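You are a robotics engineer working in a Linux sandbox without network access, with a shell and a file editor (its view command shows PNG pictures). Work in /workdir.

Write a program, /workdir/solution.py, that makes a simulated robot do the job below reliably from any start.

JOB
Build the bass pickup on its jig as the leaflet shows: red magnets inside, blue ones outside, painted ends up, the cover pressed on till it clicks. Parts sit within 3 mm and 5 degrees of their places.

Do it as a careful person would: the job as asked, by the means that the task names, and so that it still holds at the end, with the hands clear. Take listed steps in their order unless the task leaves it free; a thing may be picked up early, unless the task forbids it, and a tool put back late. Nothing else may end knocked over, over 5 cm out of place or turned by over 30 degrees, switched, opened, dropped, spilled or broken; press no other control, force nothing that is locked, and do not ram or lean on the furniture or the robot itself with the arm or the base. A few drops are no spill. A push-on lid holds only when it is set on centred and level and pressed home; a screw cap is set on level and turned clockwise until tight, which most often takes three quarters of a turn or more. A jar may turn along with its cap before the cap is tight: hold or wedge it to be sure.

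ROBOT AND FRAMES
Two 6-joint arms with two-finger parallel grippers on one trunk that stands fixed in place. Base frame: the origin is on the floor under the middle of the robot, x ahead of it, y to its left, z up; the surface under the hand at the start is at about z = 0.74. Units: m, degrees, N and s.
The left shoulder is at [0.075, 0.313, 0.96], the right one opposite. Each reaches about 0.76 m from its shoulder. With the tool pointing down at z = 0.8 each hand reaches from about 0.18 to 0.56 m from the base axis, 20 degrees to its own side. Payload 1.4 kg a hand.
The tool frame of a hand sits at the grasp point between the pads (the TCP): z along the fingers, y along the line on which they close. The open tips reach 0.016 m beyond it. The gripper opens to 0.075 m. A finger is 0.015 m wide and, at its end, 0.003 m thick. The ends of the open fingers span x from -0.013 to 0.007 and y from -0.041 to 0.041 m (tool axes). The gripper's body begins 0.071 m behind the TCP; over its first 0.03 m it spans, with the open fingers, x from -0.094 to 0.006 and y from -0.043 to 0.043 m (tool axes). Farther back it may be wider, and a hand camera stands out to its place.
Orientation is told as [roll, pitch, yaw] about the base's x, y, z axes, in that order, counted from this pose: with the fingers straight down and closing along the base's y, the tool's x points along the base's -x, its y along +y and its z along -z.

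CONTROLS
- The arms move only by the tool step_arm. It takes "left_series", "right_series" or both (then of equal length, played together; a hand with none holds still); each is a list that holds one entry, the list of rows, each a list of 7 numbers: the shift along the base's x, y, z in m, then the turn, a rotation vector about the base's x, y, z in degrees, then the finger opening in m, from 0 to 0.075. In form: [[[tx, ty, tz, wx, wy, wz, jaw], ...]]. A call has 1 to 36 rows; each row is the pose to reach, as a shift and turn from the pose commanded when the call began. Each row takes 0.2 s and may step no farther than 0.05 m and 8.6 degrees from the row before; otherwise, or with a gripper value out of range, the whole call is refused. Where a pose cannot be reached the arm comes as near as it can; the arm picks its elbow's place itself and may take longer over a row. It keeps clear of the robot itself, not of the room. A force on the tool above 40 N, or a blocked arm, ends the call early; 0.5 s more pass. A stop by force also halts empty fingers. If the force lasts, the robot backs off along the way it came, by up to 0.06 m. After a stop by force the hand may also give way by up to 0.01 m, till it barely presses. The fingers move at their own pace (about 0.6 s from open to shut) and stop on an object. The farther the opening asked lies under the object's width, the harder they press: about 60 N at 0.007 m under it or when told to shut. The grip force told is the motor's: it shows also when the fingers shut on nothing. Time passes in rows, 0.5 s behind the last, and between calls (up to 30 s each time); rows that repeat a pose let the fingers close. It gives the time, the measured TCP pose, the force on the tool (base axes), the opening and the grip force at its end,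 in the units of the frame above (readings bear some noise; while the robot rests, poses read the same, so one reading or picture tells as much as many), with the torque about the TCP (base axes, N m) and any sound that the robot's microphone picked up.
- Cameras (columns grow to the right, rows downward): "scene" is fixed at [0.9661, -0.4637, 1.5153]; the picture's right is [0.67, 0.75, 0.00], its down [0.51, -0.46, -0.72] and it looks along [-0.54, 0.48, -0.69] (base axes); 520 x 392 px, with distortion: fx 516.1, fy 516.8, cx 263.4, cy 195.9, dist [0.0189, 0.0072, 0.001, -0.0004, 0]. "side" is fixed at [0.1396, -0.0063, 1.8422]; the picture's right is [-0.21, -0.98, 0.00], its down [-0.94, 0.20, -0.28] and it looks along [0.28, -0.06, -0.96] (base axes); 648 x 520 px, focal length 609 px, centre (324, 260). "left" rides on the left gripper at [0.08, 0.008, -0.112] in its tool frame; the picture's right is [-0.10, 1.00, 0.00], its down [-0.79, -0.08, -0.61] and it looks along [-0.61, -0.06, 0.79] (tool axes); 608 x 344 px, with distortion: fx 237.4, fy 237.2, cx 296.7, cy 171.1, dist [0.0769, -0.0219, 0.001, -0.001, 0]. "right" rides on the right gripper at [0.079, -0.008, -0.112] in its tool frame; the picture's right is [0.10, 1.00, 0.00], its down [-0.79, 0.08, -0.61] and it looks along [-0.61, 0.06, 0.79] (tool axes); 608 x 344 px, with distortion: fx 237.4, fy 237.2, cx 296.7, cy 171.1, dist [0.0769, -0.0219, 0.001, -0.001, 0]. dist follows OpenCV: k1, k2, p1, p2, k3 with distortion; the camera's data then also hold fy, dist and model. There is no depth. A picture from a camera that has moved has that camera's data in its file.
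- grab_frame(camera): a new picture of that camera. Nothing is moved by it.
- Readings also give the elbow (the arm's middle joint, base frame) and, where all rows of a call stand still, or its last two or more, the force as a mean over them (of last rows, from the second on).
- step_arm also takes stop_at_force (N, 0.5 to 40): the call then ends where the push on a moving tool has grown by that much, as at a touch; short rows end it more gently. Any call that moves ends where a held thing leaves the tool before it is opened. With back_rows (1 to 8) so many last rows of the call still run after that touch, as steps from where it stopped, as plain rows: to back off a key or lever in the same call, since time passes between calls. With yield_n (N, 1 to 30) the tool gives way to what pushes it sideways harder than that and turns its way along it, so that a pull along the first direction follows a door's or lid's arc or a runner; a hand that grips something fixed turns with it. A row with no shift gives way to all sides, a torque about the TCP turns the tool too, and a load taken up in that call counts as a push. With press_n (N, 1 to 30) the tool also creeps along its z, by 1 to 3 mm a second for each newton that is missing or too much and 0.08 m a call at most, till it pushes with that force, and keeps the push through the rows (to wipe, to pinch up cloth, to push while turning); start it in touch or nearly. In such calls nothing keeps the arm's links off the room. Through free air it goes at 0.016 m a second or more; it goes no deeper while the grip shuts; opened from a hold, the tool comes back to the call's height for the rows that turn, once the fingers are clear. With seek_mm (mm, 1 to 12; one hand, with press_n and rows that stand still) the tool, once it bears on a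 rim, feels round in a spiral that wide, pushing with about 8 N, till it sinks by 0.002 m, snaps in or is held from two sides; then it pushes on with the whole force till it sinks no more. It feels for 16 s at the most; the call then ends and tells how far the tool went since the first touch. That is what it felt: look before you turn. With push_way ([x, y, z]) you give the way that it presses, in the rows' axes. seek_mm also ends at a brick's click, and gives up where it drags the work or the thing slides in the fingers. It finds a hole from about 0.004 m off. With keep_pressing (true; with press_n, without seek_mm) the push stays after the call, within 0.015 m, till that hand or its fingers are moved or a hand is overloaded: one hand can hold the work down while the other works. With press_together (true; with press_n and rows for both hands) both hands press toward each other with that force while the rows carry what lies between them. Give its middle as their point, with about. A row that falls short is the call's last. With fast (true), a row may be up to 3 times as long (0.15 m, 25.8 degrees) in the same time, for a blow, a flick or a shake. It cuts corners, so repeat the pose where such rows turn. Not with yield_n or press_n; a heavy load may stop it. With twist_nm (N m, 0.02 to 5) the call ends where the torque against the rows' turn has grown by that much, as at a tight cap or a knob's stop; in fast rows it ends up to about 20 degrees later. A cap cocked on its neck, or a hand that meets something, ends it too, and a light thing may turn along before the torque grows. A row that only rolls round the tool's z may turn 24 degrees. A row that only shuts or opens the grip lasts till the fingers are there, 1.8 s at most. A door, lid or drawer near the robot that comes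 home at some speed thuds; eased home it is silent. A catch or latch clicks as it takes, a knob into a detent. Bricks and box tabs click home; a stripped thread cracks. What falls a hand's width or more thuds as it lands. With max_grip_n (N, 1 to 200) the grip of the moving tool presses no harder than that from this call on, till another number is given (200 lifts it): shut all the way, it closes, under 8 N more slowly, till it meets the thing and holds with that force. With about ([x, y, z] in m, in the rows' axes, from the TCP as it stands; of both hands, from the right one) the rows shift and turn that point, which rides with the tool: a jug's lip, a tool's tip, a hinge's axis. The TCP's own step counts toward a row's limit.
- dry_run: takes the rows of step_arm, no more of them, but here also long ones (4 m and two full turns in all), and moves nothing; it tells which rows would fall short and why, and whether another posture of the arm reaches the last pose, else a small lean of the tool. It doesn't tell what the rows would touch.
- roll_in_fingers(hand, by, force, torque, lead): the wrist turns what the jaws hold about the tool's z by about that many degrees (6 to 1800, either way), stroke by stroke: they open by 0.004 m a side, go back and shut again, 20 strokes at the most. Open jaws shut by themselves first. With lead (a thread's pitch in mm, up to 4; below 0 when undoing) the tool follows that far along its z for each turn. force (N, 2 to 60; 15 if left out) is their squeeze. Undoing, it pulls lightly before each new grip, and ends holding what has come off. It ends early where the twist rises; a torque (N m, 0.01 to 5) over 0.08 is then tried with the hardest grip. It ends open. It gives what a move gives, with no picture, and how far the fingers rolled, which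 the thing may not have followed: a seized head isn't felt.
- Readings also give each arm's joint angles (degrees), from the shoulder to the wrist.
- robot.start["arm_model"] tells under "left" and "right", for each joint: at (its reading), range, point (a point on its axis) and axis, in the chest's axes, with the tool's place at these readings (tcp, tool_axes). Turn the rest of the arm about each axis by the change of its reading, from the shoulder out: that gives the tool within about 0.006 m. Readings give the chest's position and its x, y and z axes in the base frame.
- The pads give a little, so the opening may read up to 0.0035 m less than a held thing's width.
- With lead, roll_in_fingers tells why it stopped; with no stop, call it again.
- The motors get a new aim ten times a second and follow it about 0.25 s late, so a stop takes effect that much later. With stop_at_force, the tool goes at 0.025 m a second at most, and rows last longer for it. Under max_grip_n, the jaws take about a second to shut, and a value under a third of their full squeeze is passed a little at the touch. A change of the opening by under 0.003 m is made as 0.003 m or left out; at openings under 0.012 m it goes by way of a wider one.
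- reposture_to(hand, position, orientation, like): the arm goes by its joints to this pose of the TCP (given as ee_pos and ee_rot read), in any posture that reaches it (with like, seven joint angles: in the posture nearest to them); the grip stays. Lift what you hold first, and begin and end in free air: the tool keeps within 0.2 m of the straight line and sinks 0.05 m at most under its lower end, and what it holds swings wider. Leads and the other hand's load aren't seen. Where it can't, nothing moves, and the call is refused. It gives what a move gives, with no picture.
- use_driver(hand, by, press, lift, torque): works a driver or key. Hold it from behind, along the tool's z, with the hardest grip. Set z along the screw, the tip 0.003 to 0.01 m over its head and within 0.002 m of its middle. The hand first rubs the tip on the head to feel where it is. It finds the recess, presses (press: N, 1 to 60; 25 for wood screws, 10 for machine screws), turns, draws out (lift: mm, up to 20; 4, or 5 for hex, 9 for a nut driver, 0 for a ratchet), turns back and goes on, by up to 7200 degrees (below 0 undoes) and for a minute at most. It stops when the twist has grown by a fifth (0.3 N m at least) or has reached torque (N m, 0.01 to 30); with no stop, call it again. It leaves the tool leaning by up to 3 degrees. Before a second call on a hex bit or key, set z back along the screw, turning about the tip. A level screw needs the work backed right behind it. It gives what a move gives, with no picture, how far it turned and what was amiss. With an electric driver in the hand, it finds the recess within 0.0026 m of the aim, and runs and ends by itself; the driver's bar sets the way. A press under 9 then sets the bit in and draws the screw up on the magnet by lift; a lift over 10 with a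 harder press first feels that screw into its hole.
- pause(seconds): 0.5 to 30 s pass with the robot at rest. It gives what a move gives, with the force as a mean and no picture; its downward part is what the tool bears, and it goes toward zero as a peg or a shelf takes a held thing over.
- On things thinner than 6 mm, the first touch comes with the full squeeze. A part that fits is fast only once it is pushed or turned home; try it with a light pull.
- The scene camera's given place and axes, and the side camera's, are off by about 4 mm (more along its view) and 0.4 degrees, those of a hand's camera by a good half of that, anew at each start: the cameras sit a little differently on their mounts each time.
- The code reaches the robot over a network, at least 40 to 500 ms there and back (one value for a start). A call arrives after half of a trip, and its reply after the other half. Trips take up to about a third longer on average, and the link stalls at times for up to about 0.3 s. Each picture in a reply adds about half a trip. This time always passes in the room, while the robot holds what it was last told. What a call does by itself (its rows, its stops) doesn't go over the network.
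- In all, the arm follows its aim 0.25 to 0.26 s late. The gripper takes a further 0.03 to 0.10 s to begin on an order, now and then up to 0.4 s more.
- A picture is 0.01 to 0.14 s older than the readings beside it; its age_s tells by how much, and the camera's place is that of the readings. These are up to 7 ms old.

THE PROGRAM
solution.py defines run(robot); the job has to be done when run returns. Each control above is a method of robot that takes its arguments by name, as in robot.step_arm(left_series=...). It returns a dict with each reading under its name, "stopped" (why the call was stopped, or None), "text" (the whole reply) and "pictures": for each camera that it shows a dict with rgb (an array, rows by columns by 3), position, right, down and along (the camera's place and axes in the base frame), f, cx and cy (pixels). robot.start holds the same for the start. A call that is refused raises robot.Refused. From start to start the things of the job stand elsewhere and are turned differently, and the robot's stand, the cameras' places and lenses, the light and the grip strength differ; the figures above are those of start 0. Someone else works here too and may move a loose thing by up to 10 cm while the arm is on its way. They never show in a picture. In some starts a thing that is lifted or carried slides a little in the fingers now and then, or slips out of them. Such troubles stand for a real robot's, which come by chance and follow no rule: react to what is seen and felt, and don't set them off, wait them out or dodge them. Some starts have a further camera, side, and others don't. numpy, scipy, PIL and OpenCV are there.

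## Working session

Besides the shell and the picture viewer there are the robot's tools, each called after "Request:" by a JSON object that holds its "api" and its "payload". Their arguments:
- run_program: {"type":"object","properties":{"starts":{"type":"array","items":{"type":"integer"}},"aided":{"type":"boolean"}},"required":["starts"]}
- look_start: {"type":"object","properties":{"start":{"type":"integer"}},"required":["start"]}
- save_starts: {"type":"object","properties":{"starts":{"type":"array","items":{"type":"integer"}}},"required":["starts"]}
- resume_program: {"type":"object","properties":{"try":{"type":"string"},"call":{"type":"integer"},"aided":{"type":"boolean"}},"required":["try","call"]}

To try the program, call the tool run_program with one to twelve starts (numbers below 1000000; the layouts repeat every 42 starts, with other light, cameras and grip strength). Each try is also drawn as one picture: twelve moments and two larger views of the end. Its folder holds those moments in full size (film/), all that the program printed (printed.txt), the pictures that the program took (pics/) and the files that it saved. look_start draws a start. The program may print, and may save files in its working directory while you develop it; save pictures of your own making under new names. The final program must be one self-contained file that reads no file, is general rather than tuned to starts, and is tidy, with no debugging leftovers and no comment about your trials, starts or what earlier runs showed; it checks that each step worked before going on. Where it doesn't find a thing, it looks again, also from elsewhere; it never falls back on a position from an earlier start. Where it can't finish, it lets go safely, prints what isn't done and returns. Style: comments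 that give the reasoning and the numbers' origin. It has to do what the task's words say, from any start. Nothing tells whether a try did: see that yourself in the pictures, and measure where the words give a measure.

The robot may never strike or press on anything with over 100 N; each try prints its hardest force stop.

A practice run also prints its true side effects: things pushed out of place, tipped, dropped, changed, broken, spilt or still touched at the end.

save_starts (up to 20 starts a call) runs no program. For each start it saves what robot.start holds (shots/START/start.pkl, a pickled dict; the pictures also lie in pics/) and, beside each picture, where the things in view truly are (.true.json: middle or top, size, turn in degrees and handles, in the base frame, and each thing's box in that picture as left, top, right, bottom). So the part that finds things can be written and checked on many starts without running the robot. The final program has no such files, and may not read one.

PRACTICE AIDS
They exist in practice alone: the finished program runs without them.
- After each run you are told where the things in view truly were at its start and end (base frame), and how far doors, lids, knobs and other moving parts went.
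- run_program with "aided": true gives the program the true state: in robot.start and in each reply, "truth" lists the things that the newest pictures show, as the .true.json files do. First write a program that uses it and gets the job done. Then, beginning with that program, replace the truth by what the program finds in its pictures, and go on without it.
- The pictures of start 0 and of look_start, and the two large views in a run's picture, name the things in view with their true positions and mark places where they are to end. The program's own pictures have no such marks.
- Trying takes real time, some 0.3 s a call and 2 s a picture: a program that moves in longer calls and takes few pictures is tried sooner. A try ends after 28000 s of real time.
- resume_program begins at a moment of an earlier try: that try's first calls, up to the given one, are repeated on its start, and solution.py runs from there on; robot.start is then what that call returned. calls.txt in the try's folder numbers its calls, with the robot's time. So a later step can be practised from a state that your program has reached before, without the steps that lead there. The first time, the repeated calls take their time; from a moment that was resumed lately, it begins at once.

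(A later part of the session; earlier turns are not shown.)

```bash
cd /workdir && ls && ls src && wc -l src/*
```

```text
__pycache__
_all.py
ba.py
ba1.pkl
ba2.pkl
ba2.py
cal.py
col.pkl
dev.py
err.pkl
exp_common.py
g.py
kin0.py
mont.py
o1
o2
pics
reg.pkl
runs
shots
solution.py
src
start0
t1.py
t10.py
t11.py
t12.py
t13.py
t14.py
t15.py
t16.py
t2.py
t3.py
t4.py
t5.py
t6.py
t7.py
t8.py
t9.py
tab.py
v
vis0.py
1_base.py
2_view.py
2b_belief.py
3_arm.py
4_world.py
5_plan.py
  251 src/1_base.py
  275 src/2_view.py
   61 src/2b_belief.py
  210 src/3_arm.py
  194 src/4_world.py
   67 src/5_plan.py
 1058 total
```

```bash
cd /workdir && cat src/1_base.py src/2_view.py
```

```text
"""Builds the bass pickup on its jig: baseplate, coil, magnets, top plate, cover.

The holes leave about 0.3 mm of play and their lead-ins catch about 1 mm, while the arms'
readings are off by degrees and their joints stick and slip. So every part is measured by its
edges in a hand camera, and a held part is steered onto its seat as both are seen in one picture.

Lengths are in mm and angles in radians; they are converted only where the robot is called.
Poses are 4x4 matrices. A "twist" is a small move (shift, turn) in the moved thing's own axes.
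"""
import cv2
import numpy as np
from scipy.ndimage import gaussian_filter1d
from scipy.spatial.transform import Rotation

DEG = np.pi / 180
TABLE = 740.0                       # height of the table top, from the task
UP = np.array([0.0, 0.0, 1.0])
inv = np.linalg.inv
norm = np.linalg.norm


class Trouble(Exception):
    """A step did not work out; the message says what was noticed."""


# ---------------------------------------------------------------- geometry

def rigid(shift=(0, 0, 0), turn=(0, 0, 0)):
    """Pose(s) from shift(s) and rotation vector(s)."""
    shift, turn = np.broadcast_arrays(np.asarray(shift, float), np.asarray(turn, float))
    poses = np.tile(np.eye(4), shift.shape[:-1] + (1, 1))
    poses[..., :3, :3] = Rotation.from_rotvec(turn.reshape(-1, 3).copy()).as_matrix().reshape(shift.shape + (3,))
    poses[..., :3, 3] = shift
    return poses


def from_twist(twist):
    return rigid(twist[..., :3], twist[..., 3:])


def turn_of(pose):
    matrix = pose[..., :3, :3]
    return Rotation.from_matrix(matrix.reshape(-1, 3, 3).copy()).as_rotvec().reshape(matrix.shape[:-1])


def to_twist(pose):
    return np.concatenate([pose[..., :3, 3], turn_of(pose)], -1)


def apply(pose, points):
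    """The points (n x 3) moved by one pose or by each of many."""
    return np.asarray(points, float) @ np.swapaxes(pose[..., :3, :3], -1, -2) + pose[..., None, :3, 3]


def point(pose, local):
    return pose[..., :3, :3] @ np.asarray(local, float) + pose[..., :3, 3]


def flat(x, y, z, yaw=0.0):
    return rigid((x, y, z), (0, 0, yaw))


def yaw_of(pose):
    return np.arctan2(pose[1, 0], pose[0, 0])


def tilt_of(pose):
    return np.arccos(np.clip(pose[..., 2, 2], -1, 1))


def lifted(pose, height):
    return rigid((0, 0, height)) @ pose


def carried(source, target):
    """The matrix that turns a twist of the source pose into that of a target fixed to it."""
    relative = inv(target) @ source
    turn = relative[:3, :3]
    return np.block([[turn, np.cross(relative[:3, 3], turn.T).T], [np.zeros((3, 3)), turn]])


def spread(*sigmas):
    """Covariance of a twist from three deviations in mm and three in degrees."""
    return np.diag(np.square(np.array(sigmas) * [1, 1, 1, DEG, DEG, DEG]))


FINGERS_DOWN = np.diag([-1.0, 1.0, -1.0, 1.0])      # the tool's axes at zero roll, pitch and yaw


def tool_pose(position, yaw=0.0, lean=0.0):
    """Fingers down, then leant about their closing line (above 0 the camera rises)."""
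    return rigid(position, (0, 0, yaw)) @ rigid(turn=(0, lean, 0)) @ FINGERS_DOWN


# ---------------------------------------------------------------- what things look like

class Shape:
    """A rigid thing as points on its edges. The origin is the middle of its underside, x runs
    along it and z is up. Each point has the edge's direction and the normals of the two faces
    that meet there, which tell from where the edge is seen. skin: points, with normals, that
    have the thing's colour; halo: points just outside its outline, which should not."""

    def __init__(self, size, colour, corner=0.0):
        self.size, self.colour, self.corner = np.array(size, float), colour, corner
        self.holes, self.posts = [], []
        self.edges, self.skin, self.halo = np.zeros((0, 17)), np.zeros((0, 6)), np.zeros((0, 6))

    def add_edge(self, points, along, face_a, face_b, crease=True, depth=0.0):
        """crease: shows also where both faces are in sight. depth: height of the wall under
        (or, below 0, over) the edge, whose other rim blurs into it when seen from above."""
        columns = [np.broadcast_to(c, points.shape) for c in (points, along, face_a, face_b, -depth * UP)]
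        extra = np.tile([float(crease), float(depth < 0)], (len(points), 1))
        self.edges = np.vstack([self.edges, np.hstack(columns + [extra])])

    def add_rim(self, points, normals, height, depth, crease, foot_shows):
        along = np.cross(UP, normals)
        self.add_edge(points + height * UP, along, UP, normals, crease, depth)
        if foot_shows:
            self.add_edge(points, along, -UP, normals, False, -depth)

    def corners(self, margin=0.0):
        half = self.size[:2] / 2 + margin
        return np.array([(a * half[0], b * half[1], z) for a in (-1, 1) for b in (-1, 1) for z in (0, self.size[2])])


def ring(count):
    angles = (np.arange(count) + 0.5) * 2 * np.pi / count
    return np.c_[np.cos(angles), np.sin(angles), np.zeros(count)]


def rectangle(length, width, corner, pitch):
    """Points round a rectangle with round corners, and the outward normal at each."""
    inner = np.array([length / 2 - corner, width / 2 - corner, 0])
    normals = [ring(12)] if corner else []
    points = [np.sign(n) * inner + n * corner for n in normals]
    for axis in (0, 1):
        count = max(int(2 * inner[1 - axis] / pitch), min(7, int(inner[1 - axis])))
        run = np.outer((np.arange(count) + 0.5) / count * 2 - 1, np.eye(3)[1 - axis] * inner[1 - axis])
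        for outward in (np.eye(3)[axis], -np.eye(3)[axis]):
            points.append(run + outward * (inner[axis] + corner))
            normals.append(np.tile(outward, (count, 1)))
    return np.vstack(points), np.vstack(normals)


def slab(size, corner, colour, holes=(), posts=(), shaded=True):
    """A plate with round corners, holes (x, y, radius) and posts on its top (x, y, length,
    width, height). shaded: its walls look unlike its top."""
    shape = Shape(size, colour, corner)
    shape.holes, shape.posts = holes, posts
    length, width, height = size
    points, normals = rectangle(length, width, corner, length / 36)
    shape.halo = np.vstack([np.c_[points + margin * normals + z * UP, way * normals][start::4]
                            for margin, start in ((3, 0), (9, 2)) for z, way in ((0, 1), (height, -1))])
    shape.add_rim(points, normals, height, shaded * height, shaded, True)
    for x, y, radius in holes:
        outward = ring(14 if radius > 4 else 6)
        shape.add_rim(outward * radius + (x, y, 0), -outward, height, 0, shaded, not shaded)
    for x, y, long, wide, high in posts:
        if wide > 5:                # a pin is too thin for its two sides to be told apart
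            points, normals = rectangle(long, wide, 0, 8)
            shape.add_rim(points + (x, y, 0), normals, height + high, 0, True, False)
    shape.skin = np.array([(x, y, height, *UP) for x in np.linspace(3 - length / 2, length / 2 - 3, 12)
                           for y in np.linspace(3 - width / 2, width / 2 - 3, 4)
                           if all(np.hypot(x - a, y - b) > radius + 1.5 for a, b, radius in holes)])
    return shape


def rod(length, colour, lying=False):
    """A magnet: 12 mm thick, its painted end 3.2 mm long with a 1.2 mm chamfer. Upright, the bare
    steel mirrors the table and gives no edges to trust; lying, it mirrors the ceiling and does."""
    shape = Shape((12, 12, length), colour, 6)
    out = ring(24)
    along, slope = np.cross(UP, out), (out + UP) / np.sqrt(2)
    shape.add_edge(out * 4.8 + length * UP, along, UP, slope, False)
    shape.add_edge(out * 6 + (length - 1.2) * UP, along, slope, out, False)
    shape.add_edge(out * 6 + (length - 3.2) * UP, along, out, out)
    for height in [length - 2.2] + lying * list(np.linspace(2, length - 5, 6)):
        shape.add_edge(out * 6 + height * UP, UP, out + 0.13 * along, out - 0.13 * along, False)
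    shape.skin = np.vstack([np.c_[out * 3 + length * UP, out * 0 + UP], np.c_[out * 6 + (length - 1.8) * UP, out]])
    shape.halo = np.vstack([np.c_[out * 8 + (length - 6) * UP, out], np.c_[out * 8 + length * UP, -out]])
    return shape


# Sizes are as measured on the parts; the leaflet gives the order and the colours.
BORES = (-29.25, -9.75, 9.75, 29.25)
JIG = slab((159.3, 88.6, 15), 0, "grey", posts=[(x, 0, 4, 4, 12) for x in (-58, 58)])
BASEPLATE = slab((130.2, 42.2, 4), 5.4, "brass", [(x, 0, 2.25) for x in (-58, 58)], [(x, 0, 3.5, 3.5, 11) for x in (-42, 42)])
COIL = slab((94.6, 29.25, 14), 7.6, "copper", [(x, 0, 6.15) for x in BORES] + [(x, 0, 1.95) for x in (-42, 42)])
TOP_PLATE = slab((96, 30, 4), 6.35, "black", [(x, 0, 6.5) for x in BORES], shaded=False)
COVER = slab((103, 37.1, 21), 5.3, "cream", [(x, 0, 6.75) for x in BORES])
UPRIGHT_MAGNET = {"blue": rod(23, "blue"), "red": rod(26, "red")}
LYING_MAGNET = {"blue": rod(23, "blue", True), "red": rod(26, "red", True)}
PLATE_BOARD = slab((200, 149.5, 10), 6.3, "slate", posts=[(-33, y, 121.6, 7.7, 7) for y in (-19.5, 31.4)])
MAGNET_BOARD = slab((170, 135, 12), 6.7, "slate", [(x, -30, 6.6) for x in (-66, -22, 22, 66)])
MAGNET_HOLE_DEPTH = 7.0

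# Colours as logarithms relative to the table's wood, which takes out each camera's cast and gain.
# The ranges are those measured on the parts, glare included. "Pink" is red + 0.65 blue: the
# wood's grain leaves it unchanged, so it tells pale brass and copper from the table.
COLOURS = {     # red/green, blue/green, pink, green
    "wood": ((-0.08, 0.13), (-0.16, 0.13), (-0.045, 0.06), (-0.8, 0.25)),
    "grey": ((-0.26, -0.08), (0.2, 0.46), (-0.02, 0.12), (-0.9, 0.6)),
    "paper": ((-0.26, -0.08), (0.16, 0.46), (-0.06, 0.12), (-0.6, 0.8)),
    "slate": ((-0.5, -0.24), (0.3, 0.6), (-0.15, 0.03), (-1.0, 0.2)),
    "brass": ((-0.17, 0.15), (-0.75, 0.19), (-0.45, -0.045), (-0.6, 0.7)),
    "copper": ((-0.1, 0.45), (-0.35, 0.26), (0.07, 0.33), (-0.7, 0.6)),
    "cream": ((-0.22, -0.09), (0.16, 0.33), (-0.05, 0.06), (0.12, 0.8)),
    "black": ((-0.33, 0.0), (0.1, 0.55), (-0.1, 0.2), (-2.5, -0.6)),
    "red": ((0.25, 3.0), (0.05, 0.8), (0.45, 4.0), (-2.5, 0.2)),
    "blue": ((-2.0, -0.25), (0.64, 2.0), (-0.5, 0.5), (-2.0, 0.2)),
}
COLOUR_SOFTNESS = np.float32([0.03, 0.04, 0.02, 0.1])

# One finger in the tool's axes, measured from pictures of it, as cross-sections from the tip
# back: z, x of its back edge, x of its front (camera) edge, thickness.
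FINGER = np.array([(16, -9, 6, 2.9), (5, -14, 6, 4.9), (-11.3, -26, 6, 7.85), (-23, -39, 6, 12.7),
                   (-38, -60, 6, 19), (-50, -95, 7, 23.5), (-66, -95, 7, 25)], float)
FINGERTIP = np.array([-1.5, 0.0, 16.0])     # middle of the line on which the fingers end


def finger_section(z, gap, side):
    """The corners of a finger's cross-section: inner back, inner front, outer front, outer back."""
    back, front, thick = (np.interp(-z, -FINGER[:, 0], column) for column in FINGER.T[1:])
    inner, outer = side * gap / 2, side * (gap / 2 + thick)
    return np.array([(back, inner, z), (front, inner, z), (front, outer, z), (back, outer, z)])


def finger_shape(gap):
    """The outline of the open fingers' ends as their own camera sees it. The inner line is that
    of a rounded edge, so it has its own measured points."""
    shape = Shape((0, 0, 0), None)
    facing = np.array([1.0, 0, 0])
    for side in (-1, 1):
        inner = [(np.interp(z, (-18, 0, 3, 12), (-28.7, -17.3, -14.9, -6.7)), side * gap / 2, z) for z in range(10, -13, -2)]
        outer = [finger_section(z, gap, side)[2] for z in range(13, -30, -3)]
        end = [(5.9, side * (gap / 2 + y), 16) for y in np.linspace(1.2, 2, 5)]
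        for line in map(np.array, (inner, outer, end)):
            shape.add_edge(line, np.gradient(line, axis=0), facing, -facing)
    return shape


def hand_spheres(gap):
    """Spheres (middle, radius) that fill the hand, in the tool's axes. The fingers are taken
    as they are; body and camera are larger than measured by a few mm, to keep that far off."""
    spheres = [(x, y, -82, 22) for x in (-77, -45, -12) for y in (-37, 0, 37)]
    spheres += [(45, 0, -110, 22), (97, 8, -113, 23), (97, -8, -113, 23), (-44, 0, -130, 40)]
    for z in (14.5, 10, 5, -1, -8, -17, -28, -40, -52):
        (back, inner, _), _, (front, outer, _), _ = finger_section(z, gap, 1)
        radius = (outer - inner) / 2
        spheres += [(x, side * (inner + radius), z, radius) for x in np.linspace(back + radius, front - radius, 4) for side in (-1, 1)]
    return np.array(spheres)


# ---------------------------------------------------------------- pictures

PLAN_STEP = 2.0                     # mm per cell in top views of the table
PLAN_X = np.arange(220.0, 800.0, PLAN_STEP)
PLAN_Y = np.arange(-640.0, 640.0, PLAN_STEP)
PLAN = np.stack(np.meshgrid(PLAN_X, PLAN_Y, indexing="ij"), -1)


def sample(image, pixels, smooth=cv2.INTER_LINEAR, border=cv2.BORDER_CONSTANT):
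    """The image's values at pixels (... x n x 2)."""
    if pixels.size == 0:
        return np.zeros(pixels.shape[:-1] + image.shape[2:])
    grid = np.clip(pixels, -99, 9999).astype(np.float32).reshape(-1, pixels.shape[-2], 2)
    return cv2.remap(image, grid, None, smooth, borderMode=border).reshape(pixels.shape[:-1] + image.shape[2:])


class Fit:
    """Where a shape lies in a camera: pose, what the edges tell of its twist (an inverse
    covariance), the share of its edges and of its colour that were found, and the share in sight."""

    def __init__(self, pose, information=np.zeros((6, 6)), edges=0.0, colour=0.0, seen=0.0):
        self.pose, self.information = pose, information
        self.edges, self.colour, self.seen = edges, colour, seen
        self.surprise = 0.0         # squared deviations from the expected pose, if there is one

    @property
    def good(self):
        return self.edges > 0.55 and self.colour > 0.25 and self.seen > 0.2 and self.surprise < 50

    @property
    def merit(self):
        return (self.edges + 0.3 * self.colour) * min(self.seen + 0.5, 1)


class Placed:
    """Something that has a pose in the room."""
    pose = None

    def nudge(self, twist):
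        self.pose = self.pose @ from_twist(twist)


class View(Placed):
    """One picture of a hand camera. pose is the camera's best known place in the room. With
    gripper (the camera's pose on the tool, the opening) the hand's own parts are left out."""

    def __init__(self, picture, gripper=None, wood=None):
        self.image = np.asarray(picture["rgb"], np.float32)
        self.focal = np.array([picture["f"], picture.get("fy", picture["f"])])
        self.centre = np.array([picture["cx"], picture["cy"]])
        self.distortion = np.array(picture.get("dist", np.zeros(5)), float)
        self.clear = self._not_gripper(*gripper) if gripper else np.ones(self.image.shape[:2], np.float32)
        self.tones, self.wood = self._tones(wood)
        self._likeness = {}
        blurred = cv2.GaussianBlur(self.image, (0, 0), 1.3)
        across, down = (cv2.Sobel(blurred, -1, a, 1 - a) / 8 for a in (1, 0))
        self.slopes = np.dstack([(a * b).sum(2) * self.clear for a, b in ((across, across), (across, down), (down, down))])

    def project(self, points):
        """Pixels of points given in the camera's axes."""
        depth = np.maximum(points[..., 2], 1.0)
        x, y = points[..., 0] / depth, points[..., 1] / depth
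        square = np.minimum(x * x + y * y, 3.0)         # the lens model folds back outside the picture
        k1, k2, p1, p2, k3 = self.distortion
        radial = 1 + square * (k1 + square * (k2 + square * k3))
        return np.stack([x * radial + 2 * p1 * x * y + p2 * (square + 2 * x * x),
                         y * radial + 2 * p2 * x * y + p1 * (square + 2 * y * y)], -1) * self.focal + self.centre

    def pixels(self, points):
        """Pixels of points given in the room."""
        return self.project((np.asarray(points) - self.pose[:3, 3]) @ self.pose[:3, :3])

    def ground(self, pixel, height):
        """The point in the room at that height which the pixel shows."""
        ray = np.array([0.0, 0.0, 100.0])
        for _ in range(12):
            ray[:2] += 0.85 * ray[2] * (pixel - self.project(ray)) / self.focal
        ray = self.pose[:3, :3] @ ray
        return self.pose[:3, 3] + ray * (height - self.pose[2, 3]) / min(ray[2], -1e-3)

    def _not_gripper(self, mount, gap):
        solids = [np.array([(x, y, z) for x in (-95, 9) for y in (-57, 57) for z in (-61, -75)])]
        for side in (-1, 1):
            sections = [finger_section(z, gap, side) for z in FINGER[:, 0]]
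            solids += [np.vstack(pair) for pair in zip(sections, sections[1:])]
        mask = np.ones(self.image.shape[:2], np.uint8)
        for solid in solids:
            outline = self.project(apply(inv(mount), solid)).round().astype(np.int32)
            cv2.fillConvexPoly(mask, cv2.convexHull(outline), 0)
        return cv2.erode(mask, np.ones((5, 5)), borderValue=0).astype(np.float32)

    def _tones(self, wood):
        """Each pixel's colour relative to the wood. The wood's hue is taken from a picture that
        is mostly table and then handed on; its brightness follows the camera's exposure."""
        red, green, blue = np.log(cv2.GaussianBlur(self.image, (0, 0), 0.7) + 4).transpose(2, 0, 1)
        tones = np.dstack([red - green, blue - green, green])
        open_tones = tones[self.clear > 0]
        if wood is None:
            wood = np.median(open_tones[open_tones[:, 0] - open_tones[:, 1] > 0.25], 0)
        wooden = open_tones[(np.abs(open_tones - wood) < (0.07, 0.12, 0.7)).all(1)]
        if len(wooden) > 5000:
            wood = np.r_[wood[:2], np.percentile(wooden[:, 2], 65)]
        red, blue, green = (tones - wood).astype(np.float32).transpose(2, 0, 1)
        return np.dstack([red, blue, red + 0.65 * blue, green]), wood

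    def likeness(self, colour):
        """How well each pixel matches a colour, from 0 to 1."""
        if colour not in self._likeness:
            low, high = np.float32(COLOURS[colour]).T
            inside = np.minimum(self.tones - low, high - self.tones) / COLOUR_SOFTNESS
            self._likeness[colour] = np.clip(0.5 + 0.5 * inside.min(2), 0, 1) * self.clear
        return self._likeness[colour]

    def shows(self, points, blockers=()):
        """Which points (camera axes) are in the picture and behind neither the gripper nor one
        of the blockers (shape, pose in the camera), each taken as a box."""
        shown = (sample(self.clear, self.project(points)) > 0.99) & (points[:, 2] > 30)
        shown &= (points[:, :2] ** 2).sum(1) < 2.9 * points[:, 2] ** 2
        for shape, pose in blockers:
            back = inv(pose)
            rays = points @ back[:3, :3].T + 1e-9
            low, high = shape.corners(1.5)[[0, -1]] + [0.5 * UP, -0.7 * UP]
            a, b = (low - back[:3, 3]) / rays, (high - back[:3, 3]) / rays
            enter, leave = np.minimum(a, b).max(1), np.maximum(a, b).min(1)
            shown &= ~((enter < leave) & (enter < 1) & (leave > 0))
        return shown

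    def outline(self, shape, pose, blockers=()):
        """The shape's edge points in sight: in its own axes, their pixels, the edge's normal in
        the picture, their weights, and the share they make of all that face the camera."""
        local, along, face_a, face_b, wall = np.split(shape.edges[:, :15], 5, 1)
        crease, foot = shape.edges[:, 15:].T > 0
        to_eye = inv(pose)[:3, 3] - local
        sees_a, sees_b = (face_a * to_eye).sum(1) > 0, (face_b * to_eye).sum(1) > 0
        pixels = self.project(apply(pose, local))
        run = self.project(apply(pose, local + 0.1 * along)) - pixels
        normals = run[:, ::-1] * (1, -1) / (norm(run, axis=1, keepdims=True) + 1e-9)
        # Rims less than 3.5 pixels apart blur into one edge, which lies less surely at the upper one.
        apart = np.abs(((self.project(apply(pose, local + wall)) - pixels) * normals).sum(1)) * sees_b
        merged = (apart < 3.5) & (apart > 0)
        weights = np.where(merged, 1 / (1 + (apart / 0.8) ** 2), np.where(foot, 0.3, 1.0))
        facing = ((sees_a != sees_b) | (sees_a & crease)) & ~(merged & foot)
        points = apply(pose, local)
        keep = facing & self.shows(points, blockers)
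        return local[keep], self.project(points[keep]), normals[keep], weights[keep], keep.sum() / max(facing.sum(), 1)

    def edge_offsets(self, pixels, normals, reach):
        """How far along each normal the likeliest edge lies, and its steepness (levels per pixel)."""
        offsets = np.arange(-reach - 3, reach + 3.01, 0.5)
        sideways = np.array([-1.0, 0.0, 1.0])[:, None, None] * (normals[:, ::-1] * (1, -1))
        lines = (pixels + sideways)[:, :, None] + offsets[:, None] * normals[:, None]
        profiles = sample(self.image, lines, cv2.INTER_CUBIC, cv2.BORDER_REPLICATE).mean(0)
        steep = 2 * norm(gaussian_filter1d(profiles, 1.4, axis=1, order=1), axis=2)[:, 5:-5]
        offsets = offsets[6:-6]
        before, here, after = steep[:, :-2], steep[:, 1:-1], steep[:, 2:]
        peaks = here * ((here >= before) & (here > after))
        best = np.arange(len(pixels)), (peaks * np.exp(-0.5 * (offsets / reach) ** 2)).argmax(1)
        bend = np.minimum(before[best] - 2 * here[best] + after[best], -1e-6)
        return offsets[best[1]] + np.clip(0.25 * (before[best] - after[best]) / bend, -0.25, 0.25), peaks[best]

    def facing(self, surface, pose, blockers):
        """Those of the points (with normals) that are in sight."""
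        points, normals = np.split(surface, 2, 1)
        return points[(((inv(pose)[:3, 3] - points) * normals).sum(1) > 0) & self.shows(apply(pose, points), blockers)]

    def colour_at(self, colour, poses, points):
        if colour is None or len(points) == 0:
            return 0.5
        return sample(self.likeness(colour), self.project(apply(poses, points))).mean(-1)

    def search(self, shape, pose, covariance, blockers):
        """The pose, within the covariance, that best fits the patch of colour and the blurred
        edges. Found by drawing many poses and narrowing in on the best of them. The colour
        pulls from afar and so leads at first; the edges are more exact and take over."""
        random = np.random.default_rng(0)
        mean, scatter, stiffness = np.zeros(6), 1.5 * covariance, inv(covariance)
        for count, lead in zip((900, 600, 500, 400, 300, 300, 250, 200, 200, 150, 150, 150), np.linspace(1, 0.2, 12)):
            middle = pose @ from_twist(mean)
            local, _, normals, _, _ = self.outline(shape, middle, blockers)
            if len(local) < 8:
                break
            local, (across, down) = local[::1 + len(local) // 110], normals[::1 + len(local) // 110].T
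            twists = mean + random.standard_normal((count, 6)) @ np.linalg.cholesky(scatter).T
            poses = pose @ from_twist(twists)
            slopes = sample(self.slopes, self.project(apply(poses, local)))
            steep = np.sqrt(np.abs(slopes[..., 0] * across ** 2 + 2 * slopes[..., 1] * across * down + slopes[..., 2] * down ** 2))
            inside, outside = (self.colour_at(shape.colour, poses, self.facing(surface, middle, blockers))
                               for surface in (shape.skin, shape.halo))
            scores = (steep / (steep + 8)).mean(1) + lead * (inside - outside) - 0.004 * ((twists @ stiffness) * twists).sum(1)
            best = twists[np.argsort(-scores)[:max(count // 20, 20)]]
            mean, scatter = best.mean(0), 0.75 * np.cov(best.T) + 0.25 * scatter
        return pose @ from_twist(mean)

    def polish(self, shape, start, expected, covariance, blockers):
        """Robust least squares on the edges from the start pose, held toward the expected one."""
        pose, stiffness, nudges = start, inv(covariance), np.eye(6) * [0.01, 0.01, 0.01, 1e-4, 1e-4, 1e-4]
        for reach in (3.0, 2.0, 1.5, 1.5):
            local, pixels, normals, weights, seen = self.outline(shape, pose, blockers)
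            if len(local) < 8:
                return Fit(expected)
            offsets, steep = self.edge_offsets(pixels, normals, reach)
            moved = self.project(apply(pose @ from_twist(nudges), local)) - pixels
            slopes = (moved * normals).sum(2).T / np.diag(nudges)
            # Neighbouring points share their errors, so all together count as 30 of 0.25 pixel.
            trust = weights * np.clip((steep - 3) / 9, 0, 1) * min(1, 30 / len(local)) / 0.25 ** 2
            prior, change = to_twist(inv(expected) @ pose), np.zeros(6)
            for width in reach * np.array([0.6, 0.4, 0.3, 0.25, 0.25]):
                robust = trust / (1 + ((offsets - slopes @ change) / width) ** 2)
                information = slopes.T @ (slopes * robust[:, None])
                change = np.linalg.solve(information + stiffness, slopes.T @ (robust * offsets) - stiffness @ prior)
            pose = pose @ from_twist(change)
        found = (np.abs(offsets - slopes @ change) < 0.5 + 0.3 / np.sqrt(weights)) & (steep > 4)
        colour = self.colour_at(shape.colour, pose, self.facing(shape.skin, pose, blockers))
        return Fit(pose, information, np.average(found, weights=np.sqrt(weights)), colour, seen)

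    def fit(self, shape, expected, covariance, blockers=()):
        """Measures a shape that is expected at a pose (camera axes) with that covariance."""
        near = self.polish(shape, expected, expected, covariance, blockers)
        if near.seen == 0 or near.edges > 0.9:
            return near
        far = self.polish(shape, self.search(shape, expected, covariance, blockers), expected, covariance, blockers)
        return far if far.merit > near.merit else near

    def spots(self, colour):
        """The middles of lone patches of a colour that have about the size of a magnet's end."""
        likeness = self.likeness(colour)
        count, labels, boxes, middles = cv2.connectedComponentsWithStats((likeness > 0.5).astype(np.uint8))
        spots = []
        for label in range(1, count):
            if boxes[label, 4] < 6:
                continue
            rows, columns = np.nonzero(labels == label)
            middle = self.ground(middles[label], TABLE + 18)
            sight = self.pose[:3, 3] - middle
            across = np.cross(sight, self.pose[:3, 1]) / norm(np.cross(sight, self.pose[:3, 1]))
            axes = self.pixels(middle + [across, np.cross(sight, across) / norm(sight)]) - middles[label]
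            extent = 4 * np.sqrt(np.linalg.eigvalsh(np.cov((np.c_[columns, rows] @ inv(axes)).T)).clip(0))
            if 8 < extent[1] < 18 and extent[0] > 2.5:
                spots.append(middles[label])
        return np.array(spots).reshape(-1, 2)


def top_view(views, colour, height):
    """A map of the table at a height: +1 where the views show the colour, -1 where they show
    bare wood, -0.3 for other things (which may lie on top) and 0 where none of them sees."""
    total, count = np.zeros(PLAN.shape[:2], np.float32), np.zeros(PLAN.shape[:2], np.float32)
    for view in views:
        pixels = view.pixels(np.dstack([PLAN, np.full(PLAN.shape[:2], height)]))
        total += sample(1.3 * view.likeness(colour) - 0.7 * view.likeness("wood") - 0.3 * view.clear, pixels)
        count += sample(view.clear, pixels)
    return total / np.maximum(count, 1)


def patches(views, shape, height, count):
    """The level poses at that height in which the shape's top best covers its colour, with
    something else all round it, best first. Their y points away from the robot, as the boards' does."""
    length, width, thickness = shape.size
    plan = top_view(views, shape.colour, height + thickness)
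    radius = int((np.hypot(length, width) / 2 + 14) / PLAN_STEP)
    x, y = np.mgrid[-radius:radius + 1, -radius:radius + 1] * PLAN_STEP
    yaws, scores = np.arange(-180, 0, 7.5) * DEG, []
    for yaw in yaws:
        outside = np.maximum(np.abs(x * np.cos(yaw) + y * np.sin(yaw)) - length / 2,
                             np.abs(y * np.cos(yaw) - x * np.sin(yaw)) - width / 2)
        body, rim = (outside < -1) & (outside > -25), (outside > 2) & (outside < 12)
        scores.append(cv2.filter2D(plan, -1, body / body.sum(), borderType=cv2.BORDER_CONSTANT)
                      - cv2.filter2D(plan.clip(0), -1, rim / rim.sum(), borderType=cv2.BORDER_CONSTANT))
    best, turn, found = np.max(scores, 0), np.argmax(scores, 0), []
    while len(found) < count and best.max() > 0.05:
        cell = np.unravel_index(best.argmax(), best.shape)
        found.append(flat(*PLAN[cell], height, yaws[turn[cell]]))
        best[norm(PLAN - PLAN[cell], axis=2) < 0.8 * width] = 0
    return found
```

```bash
cd /workdir && cat src/2b_belief.py src/3_arm.py
```

```text
# ---------------------------------------------------------------- what is believed

class Belief:
    """One Kalman filter over all that is in doubt: the joints' offsets, the things' poses and
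    the cameras' poses in the pictures still in use. Each such item has six numbers and a method
    nudge. Whatever is measured in a picture thus also corrects the arm that took it."""

    def __init__(self):
        self.items, self.doubt = [], np.zeros((0, 0))

    def slots(self, item):
        return 6 * self.items.index(item) + np.arange(6)

    def rates(self, *sources):
        rates = np.zeros((6, len(self.doubt)))
        for item, block in sources:
            rates[:, self.slots(item)] = block
        return rates

    def drop(self, item):
        if item in self.items:
            self.doubt = np.delete(np.delete(self.doubt, self.slots(item), 0), self.slots(item), 1)
            self.items.remove(item)

    def add(self, item, covariance, *sources):
        """Takes in an item with a doubt of its own and that of its sources (item, rates)."""
        self.drop(item)
        rates = self.rates(*sources)
        shared = rates @ self.doubt
        self.doubt = np.block([[self.doubt, shared.T], [shared, shared @ rates.T + covariance]])
        self.items.append(item)

    def loosen(self, item, covariance):
        self.doubt[np.ix_(self.slots(item), self.slots(item))] += covariance

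    def fade(self, offsets, kept):
        offsets.values = offsets.values * kept
        self.doubt[self.slots(offsets)] *= kept
        self.doubt[:, self.slots(offsets)] *= kept
        self.loosen(offsets, offsets.covariance * (1 - kept ** 2))

    def between(self, view, thing):
        """How the thing's pose in the view depends on all items, and its covariance. To that
        comes what a fit is off by however sharp the picture, more so from afar."""
        rates = self.rates((thing, np.eye(6)), (view, -carried(view.pose, thing.pose)))
        distance = norm((view.pose - thing.pose)[:3, 3])
        return rates, rates @ self.doubt @ rates.T + spread(0.1, 0.1, 0.2, 0.3, 0.15, 0.1) * (distance / 150) ** 2

    def learn(self, view, thing, fit):
        """Takes in a fit that was held toward the expected pose with the covariance above."""
        rates, covariance = self.between(view, thing)
        gain, rest = self.doubt @ rates.T, fit.pose
        for _ in range(2):          # twice, as large turns are not quite linear
            weighed = np.linalg.solve(covariance, to_twist(inv(thing.pose) @ view.pose @ rest))
            for item, change in zip(self.items, (gain @ weighed).reshape(-1, 6)):
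                item.nudge(change)
            rest = rest @ from_twist((rates @ gain - covariance) @ weighed)
        self.doubt -= gain @ fit.information @ inv(covariance @ fit.information + np.eye(6)) @ gain.T
        self.doubt = (self.doubt + self.doubt.T) / 2


# ---------------------------------------------------------------- the arms

JOINTS = [0, 1, 3, 4, 5, 6]         # of the seven readings the third is no joint

# How far each joint trails its aim while it slides (friction over stiffness), as measured.
LAG = np.array([0.42, 1.35, 0.5, 0.7, 0.72, 0.62]) * DEG


class Offsets:
    """What is to be added to the readings of six joints."""

    def __init__(self, covariance):
        self.values, self.covariance = np.zeros(6), covariance

    def nudge(self, change):
        self.values = self.values + change


class Arm:
    """One arm: its kinematics, its camera, and moves that allow for the joints' friction."""

    def __init__(self, robot, name, belief):
        self.robot, self.name, self.belief, self.side = robot, name, belief, 1 if name == "left" else -1
        start = robot.start
        model, chest = start["arm_model"][name], np.eye(4)
        chest[:3, :3], chest[:3, 3] = np.transpose(start["chest axes"]), 1000 * np.array(start["chest position"])
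        self.zero, self.limits = (np.array(model[key])[JOINTS] * DEG for key in ("at", "range"))
        self.points = apply(chest, 1000 * np.array(model["point"])[JOINTS])
        self.axes = np.array(model["axis"])[JOINTS] @ chest[:3, :3].T
        self.axes /= norm(self.axes, axis=1, keepdims=True)
        self.generators = np.zeros((6, 4, 4))
        self.generators[:, :3, :3] = np.cross(np.eye(3), self.axes[:, None])
        self.generators[:, :3, 3] = np.cross(self.points, self.axes)
        self.rest = chest @ rigid(1000 * np.array(model["tcp"]), turn_of(np.transpose(model["tool_axes"])))

        # The readings are off by a few mm but by up to 6 degrees at the fingertips, as the task
        # says. Fixed joint offsets of that effect explain it, but for a share that goes with posture.
        working = np.array([10, 45, 70, 65, 90, 10]) * DEG
        per_twist = inv(self.rates(self.forward(working)[0], working))
        self.bias = Offsets(per_twist @ spread(4, 4, 4, 2.2, 2.8, 3) @ per_twist.T)
        self.sag = Offsets(np.eye(6) * (0.3 * DEG) ** 2)
        for offsets in (self.bias, self.sag):
            belief.add(offsets, offsets.covariance)
        self.droop, self.droop_doubt = np.zeros(6), np.ones(6)      # aim less reading, but for friction
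        self.take_reading(start)
        self.aim, self.command, self.last_seen = self.q.copy(), self.read_pose, self.q.copy()
        self.opening, self.wood = self.gap, None
        self.told_mount = self.mount = inv(self.read_pose) @ self.camera_reading(start["pictures"][name])
        self.find_fingers(start["pictures"][name])

    # -- kinematics

    def forward(self, q):
        """The tool's pose at joint angles q (... x 6), and each joint's axis and a point on it."""
        pose, axes, points = np.eye(4), [], []
        angles = (q - self.zero)[..., None, None]
        for j, generator in enumerate(self.generators):
            angle = angles[..., j, :, :]
            pose = pose @ (np.eye(4) + np.sin(angle) * generator + (1 - np.cos(angle)) * (generator @ generator))
            axes.append(pose[..., :3, :3] @ self.axes[j])
            points.append(point(pose, self.points[j]))
        return pose @ self.rest, np.stack(axes, -2), np.stack(points, -2)

    def inverse(self, poses, q=None):
        """Joint angles for the pose(s), regardless of limits, and how far they miss (mm).
        Without a first guess it starts from a bent arm that points at the pose."""
        if q is None:
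            reach = poses[..., :2, 3] - self.points[0, :2]
            swing = -np.arctan2(reach[..., 1], reach[..., 0])
            roll = swing + np.arctan2(poses[..., 0, 1], poses[..., 1, 1])
            q = np.stack(np.broadcast_arrays(swing, 50 * DEG, 75 * DEG, 55 * DEG, 90 * DEG, roll), -1)
        for _ in range(25):
            pose, axes, points = self.forward(q)
            error = np.concatenate([(poses - pose)[..., :3, 3], 200 * turn_of(poses @ np.swapaxes(pose * [1, 1, 1, 0], -1, -2))], -1)
            if np.abs(error).max() < 0.01:
                break
            rates = np.concatenate([np.cross(axes, pose[..., None, :3, 3] - points), 200 * axes], -1)
            change = np.linalg.solve(rates @ np.swapaxes(rates, -1, -2) + 20 * np.eye(6), rates @ error[..., None])[..., 0]
            q = q + change * np.minimum(1, 0.4 / (np.abs(change).max(-1, keepdims=True) + 1e-9))
        return (q + np.pi) % (2 * np.pi) - np.pi, norm(error, axis=-1)

    def true(self, q=None):
        """The true joint angles at the readings q (by default the present ones)."""
        return (self.q if q is None else q) + self.bias.values + self.sag.values

    def pose(self, q=None):
        """Where the tool truly is when the joints read q."""
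        return self.forward(self.true(q))[0]

    def rates(self, target, angles):
        """The twist of a pose that rides with the tool, per unit turn of each joint."""
        _, axes, points = self.forward(angles)
        return np.hstack([np.cross(axes, target[:3, 3] - points) @ target[:3, :3], axes @ target[:3, :3]]).T

    def joints(self, poses, near=None):
        """The readings at which the tool is truly at the pose(s), and the room left to the
        nearest limit in degrees (below 0: out of reach). The elbow is straight at 14 degrees;
        within 12 degrees of that it no longer governs the reach, so that counts as its limit."""
        shift = self.bias.values + self.sag.values
        q, miss = self.inverse(poses, None if near is None else near + shift)
        q = q - shift
        low, high = q + np.minimum(shift, 0), q + np.maximum(shift, 0)      # of reading and true angle
        room = np.minimum(low - self.limits[:, 0], self.limits[:, 1] - high).min(-1)
        room = np.minimum(room, (low[..., 2] - 26 * DEG) / 2)
        return q, np.where(miss < 0.5, room / DEG, -99.0)

    def spheres(self, q, in_tool):
        """Spheres that ride with the tool, in the room, and the wrist's motor on either side."""
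        pose, axes, _ = self.forward(self.true(q))
        motors = point(pose, (-44, 0, -166))[..., None, :] + np.array([[-65], [65]]) * axes[..., 4:5, :]
        middles = np.concatenate([apply(pose, in_tool[:, :3]), motors], -2)
        return np.concatenate([middles, np.broadcast_to(np.r_[in_tool[:, 3], 36, 36][:, None], middles.shape[:-1] + (1,))], -1)

    # -- readings and pictures

    def take_reading(self, reply):
        self.reply, key = reply, self.name + "_"
        turn = Rotation.from_euler("xyz", reply[key + "ee_rot"], degrees=True).as_rotvec()
        self.read_pose = rigid(1000 * np.array(reply[key + "ee_pos"]), turn) @ FINGERS_DOWN
        self.q = self.inverse(self.read_pose, np.array(reply[key + "joint angles"])[JOINTS] * DEG)[0]
        self.gap = 1000 * reply[key + "finger_gap"]

    @staticmethod
    def camera_reading(picture):
        axes = np.transpose([picture["right"], picture["down"], picture["along"]])
        return rigid(1000 * np.array(picture["position"]), turn_of(axes))

    def look(self):
        """Takes a picture. The posture's share of the offsets fades as the joints move on."""
        picture = self.robot.grab_frame(camera=self.name)["pictures"][self.name]
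        self.q = self.inverse(self.camera_reading(picture) @ inv(self.told_mount), self.q)[0]
        self.belief.fade(self.sag, np.exp(-0.01 - np.abs(self.q - self.last_seen).max() / (40 * DEG)))
        self.find_fingers(picture)
        view = View(picture, (self.mount, self.gap), self.wood)
        view.pose, self.wood, self.last_seen = self.pose() @ self.mount, view.wood, self.q.copy()
        rates = self.rates(view.pose, self.true())
        self.belief.add(view, spread(0.3, 0.3, 0.3, 0.07, 0.07, 0.07), (self.bias, rates), (self.sag, rates))
        return view

    def find_fingers(self, picture):
        """The camera sits a few mm off its told place; its picture of the wide open fingers
        tells by how much."""
        if self.mount is self.told_mount and self.gap > 70:
            fit = View(picture).fit(finger_shape(self.gap), inv(self.mount), spread(2.5, 2.5, 2.5, 0.1, 0.1, 0.1))
            if fit.edges > 0.85:
                self.mount = inv(fit.pose)

    # -- moves

    def send(self, aims, **options):
        """Gives the joints these aims, one per row. Returns whether all rows ran."""
        chain = [self.aim]
        for aim in aims:            # a row may be 50 mm and 8.6 degrees long
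            step = to_twist(inv(self.forward(chain[-1])[0]) @ self.forward(aim)[0])
            chain += list(np.linspace(chain[-1], aim, int(max(norm(step[:3]) / 45, norm(step[3:]) / (8 * DEG))) + 2)[1:])
        for first in range(1, len(chain), 36):
            part = np.array(chain[first:first + 36])
            poses = self.forward(part)[0]
            turns = turn_of(poses @ inv(self.command)) / DEG
            rows = np.c_[(poses - self.command)[:, :3, 3] / 1000, turns, np.full(len(part), self.opening / 1000)]
            self.take_reading(self.robot.step_arm(**{self.name + "_series": [rows.tolist()]}, **options))
            self.aim, self.command = part[-1], poses[-1]
            if self.reply["stopped"] or "out of reach" in self.reply["text"]:
                self.aim, self.command, self.droop_doubt = self.q.copy(), self.read_pose, np.full(6, 9.0)
                return False
        return True

    def follow(self, path, pace=30.0, free=True, **options):
        """Goes along a path of readings at up to pace mm a row, easing in and out. Each joint's
        aim leads by its lag, so that the joint itself keeps to the path."""
        path = np.vstack([self.q, path])
        poses = self.forward(path)[0]
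        steps = to_twist(inv(poses[:-1]) @ poses[1:])
        along = np.r_[0, np.cumsum(np.maximum(norm(steps[:, :3], axis=1), 250 * norm(steps[:, 3:], axis=1)) + 1e-6)]
        count = int(1.3 * along[-1] / pace) + 4
        speeds = np.minimum(np.minimum(np.arange(1, count + 1) / 2, np.arange(count, 0, -1) ** 2 / 16), 1)
        marks = np.r_[0, np.cumsum(speeds)] / speeds.sum() * along[-1]
        rows = np.transpose([np.interp(marks, along, joint) for joint in path.T])
        aims, ways, run = [], np.zeros(6), np.zeros(6)
        for row, step in zip(rows[1:], np.diff(rows, axis=0)):
            turned = (np.abs(step) > 0.01 * DEG) & (np.sign(step) != ways)
            ways, run = np.where(turned, np.sign(step), ways), np.where(turned, 0, run) + np.abs(step)
            aims.append(row + self.droop + ways * LAG)
        done = self.send(aims + aims[-1:], **options)
        if done and free:           # joints that slid to the end tell how much the load pulls them down
            gain = (run > 1.5 * LAG) * self.droop_doubt / (self.droop_doubt + 1)
            self.droop += gain * (path[-1] - self.q)
            self.droop_doubt = self.droop_doubt * (1 - gain) + 0.02
        return done

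    def line(self, start, end):
        """The readings along the straight line between two poses of the tool."""
        turn, shift = turn_of(end @ inv(start)), (end - start)[:3, 3]
        shares = np.linspace(0, 1, int(norm(shift) / 12) + 3)[1:, None]
        poses = rigid(turn=shares * turn) @ start
        poses[:, :3, 3] = start[:3, 3] + shares * shift
        path, room = self.joints(poses)
        if room[-1] < -3 or room.min() < -20:
            raise Trouble(f"the {self.name} arm does not reach that far")
        return np.clip(path, *(self.limits + [DEG, -DEG]).T)

    def slide_to(self, pose, pace=12.0, **options):
        return self.follow(self.line(self.pose(), pose), pace, **options)

    def grip(self, opening, **options):
        """Moves the fingers alone; the rows give them the second that they need."""
        self.opening = float(np.clip(opening, 0, 75))
        self.send([self.aim] * 5, **options)
```

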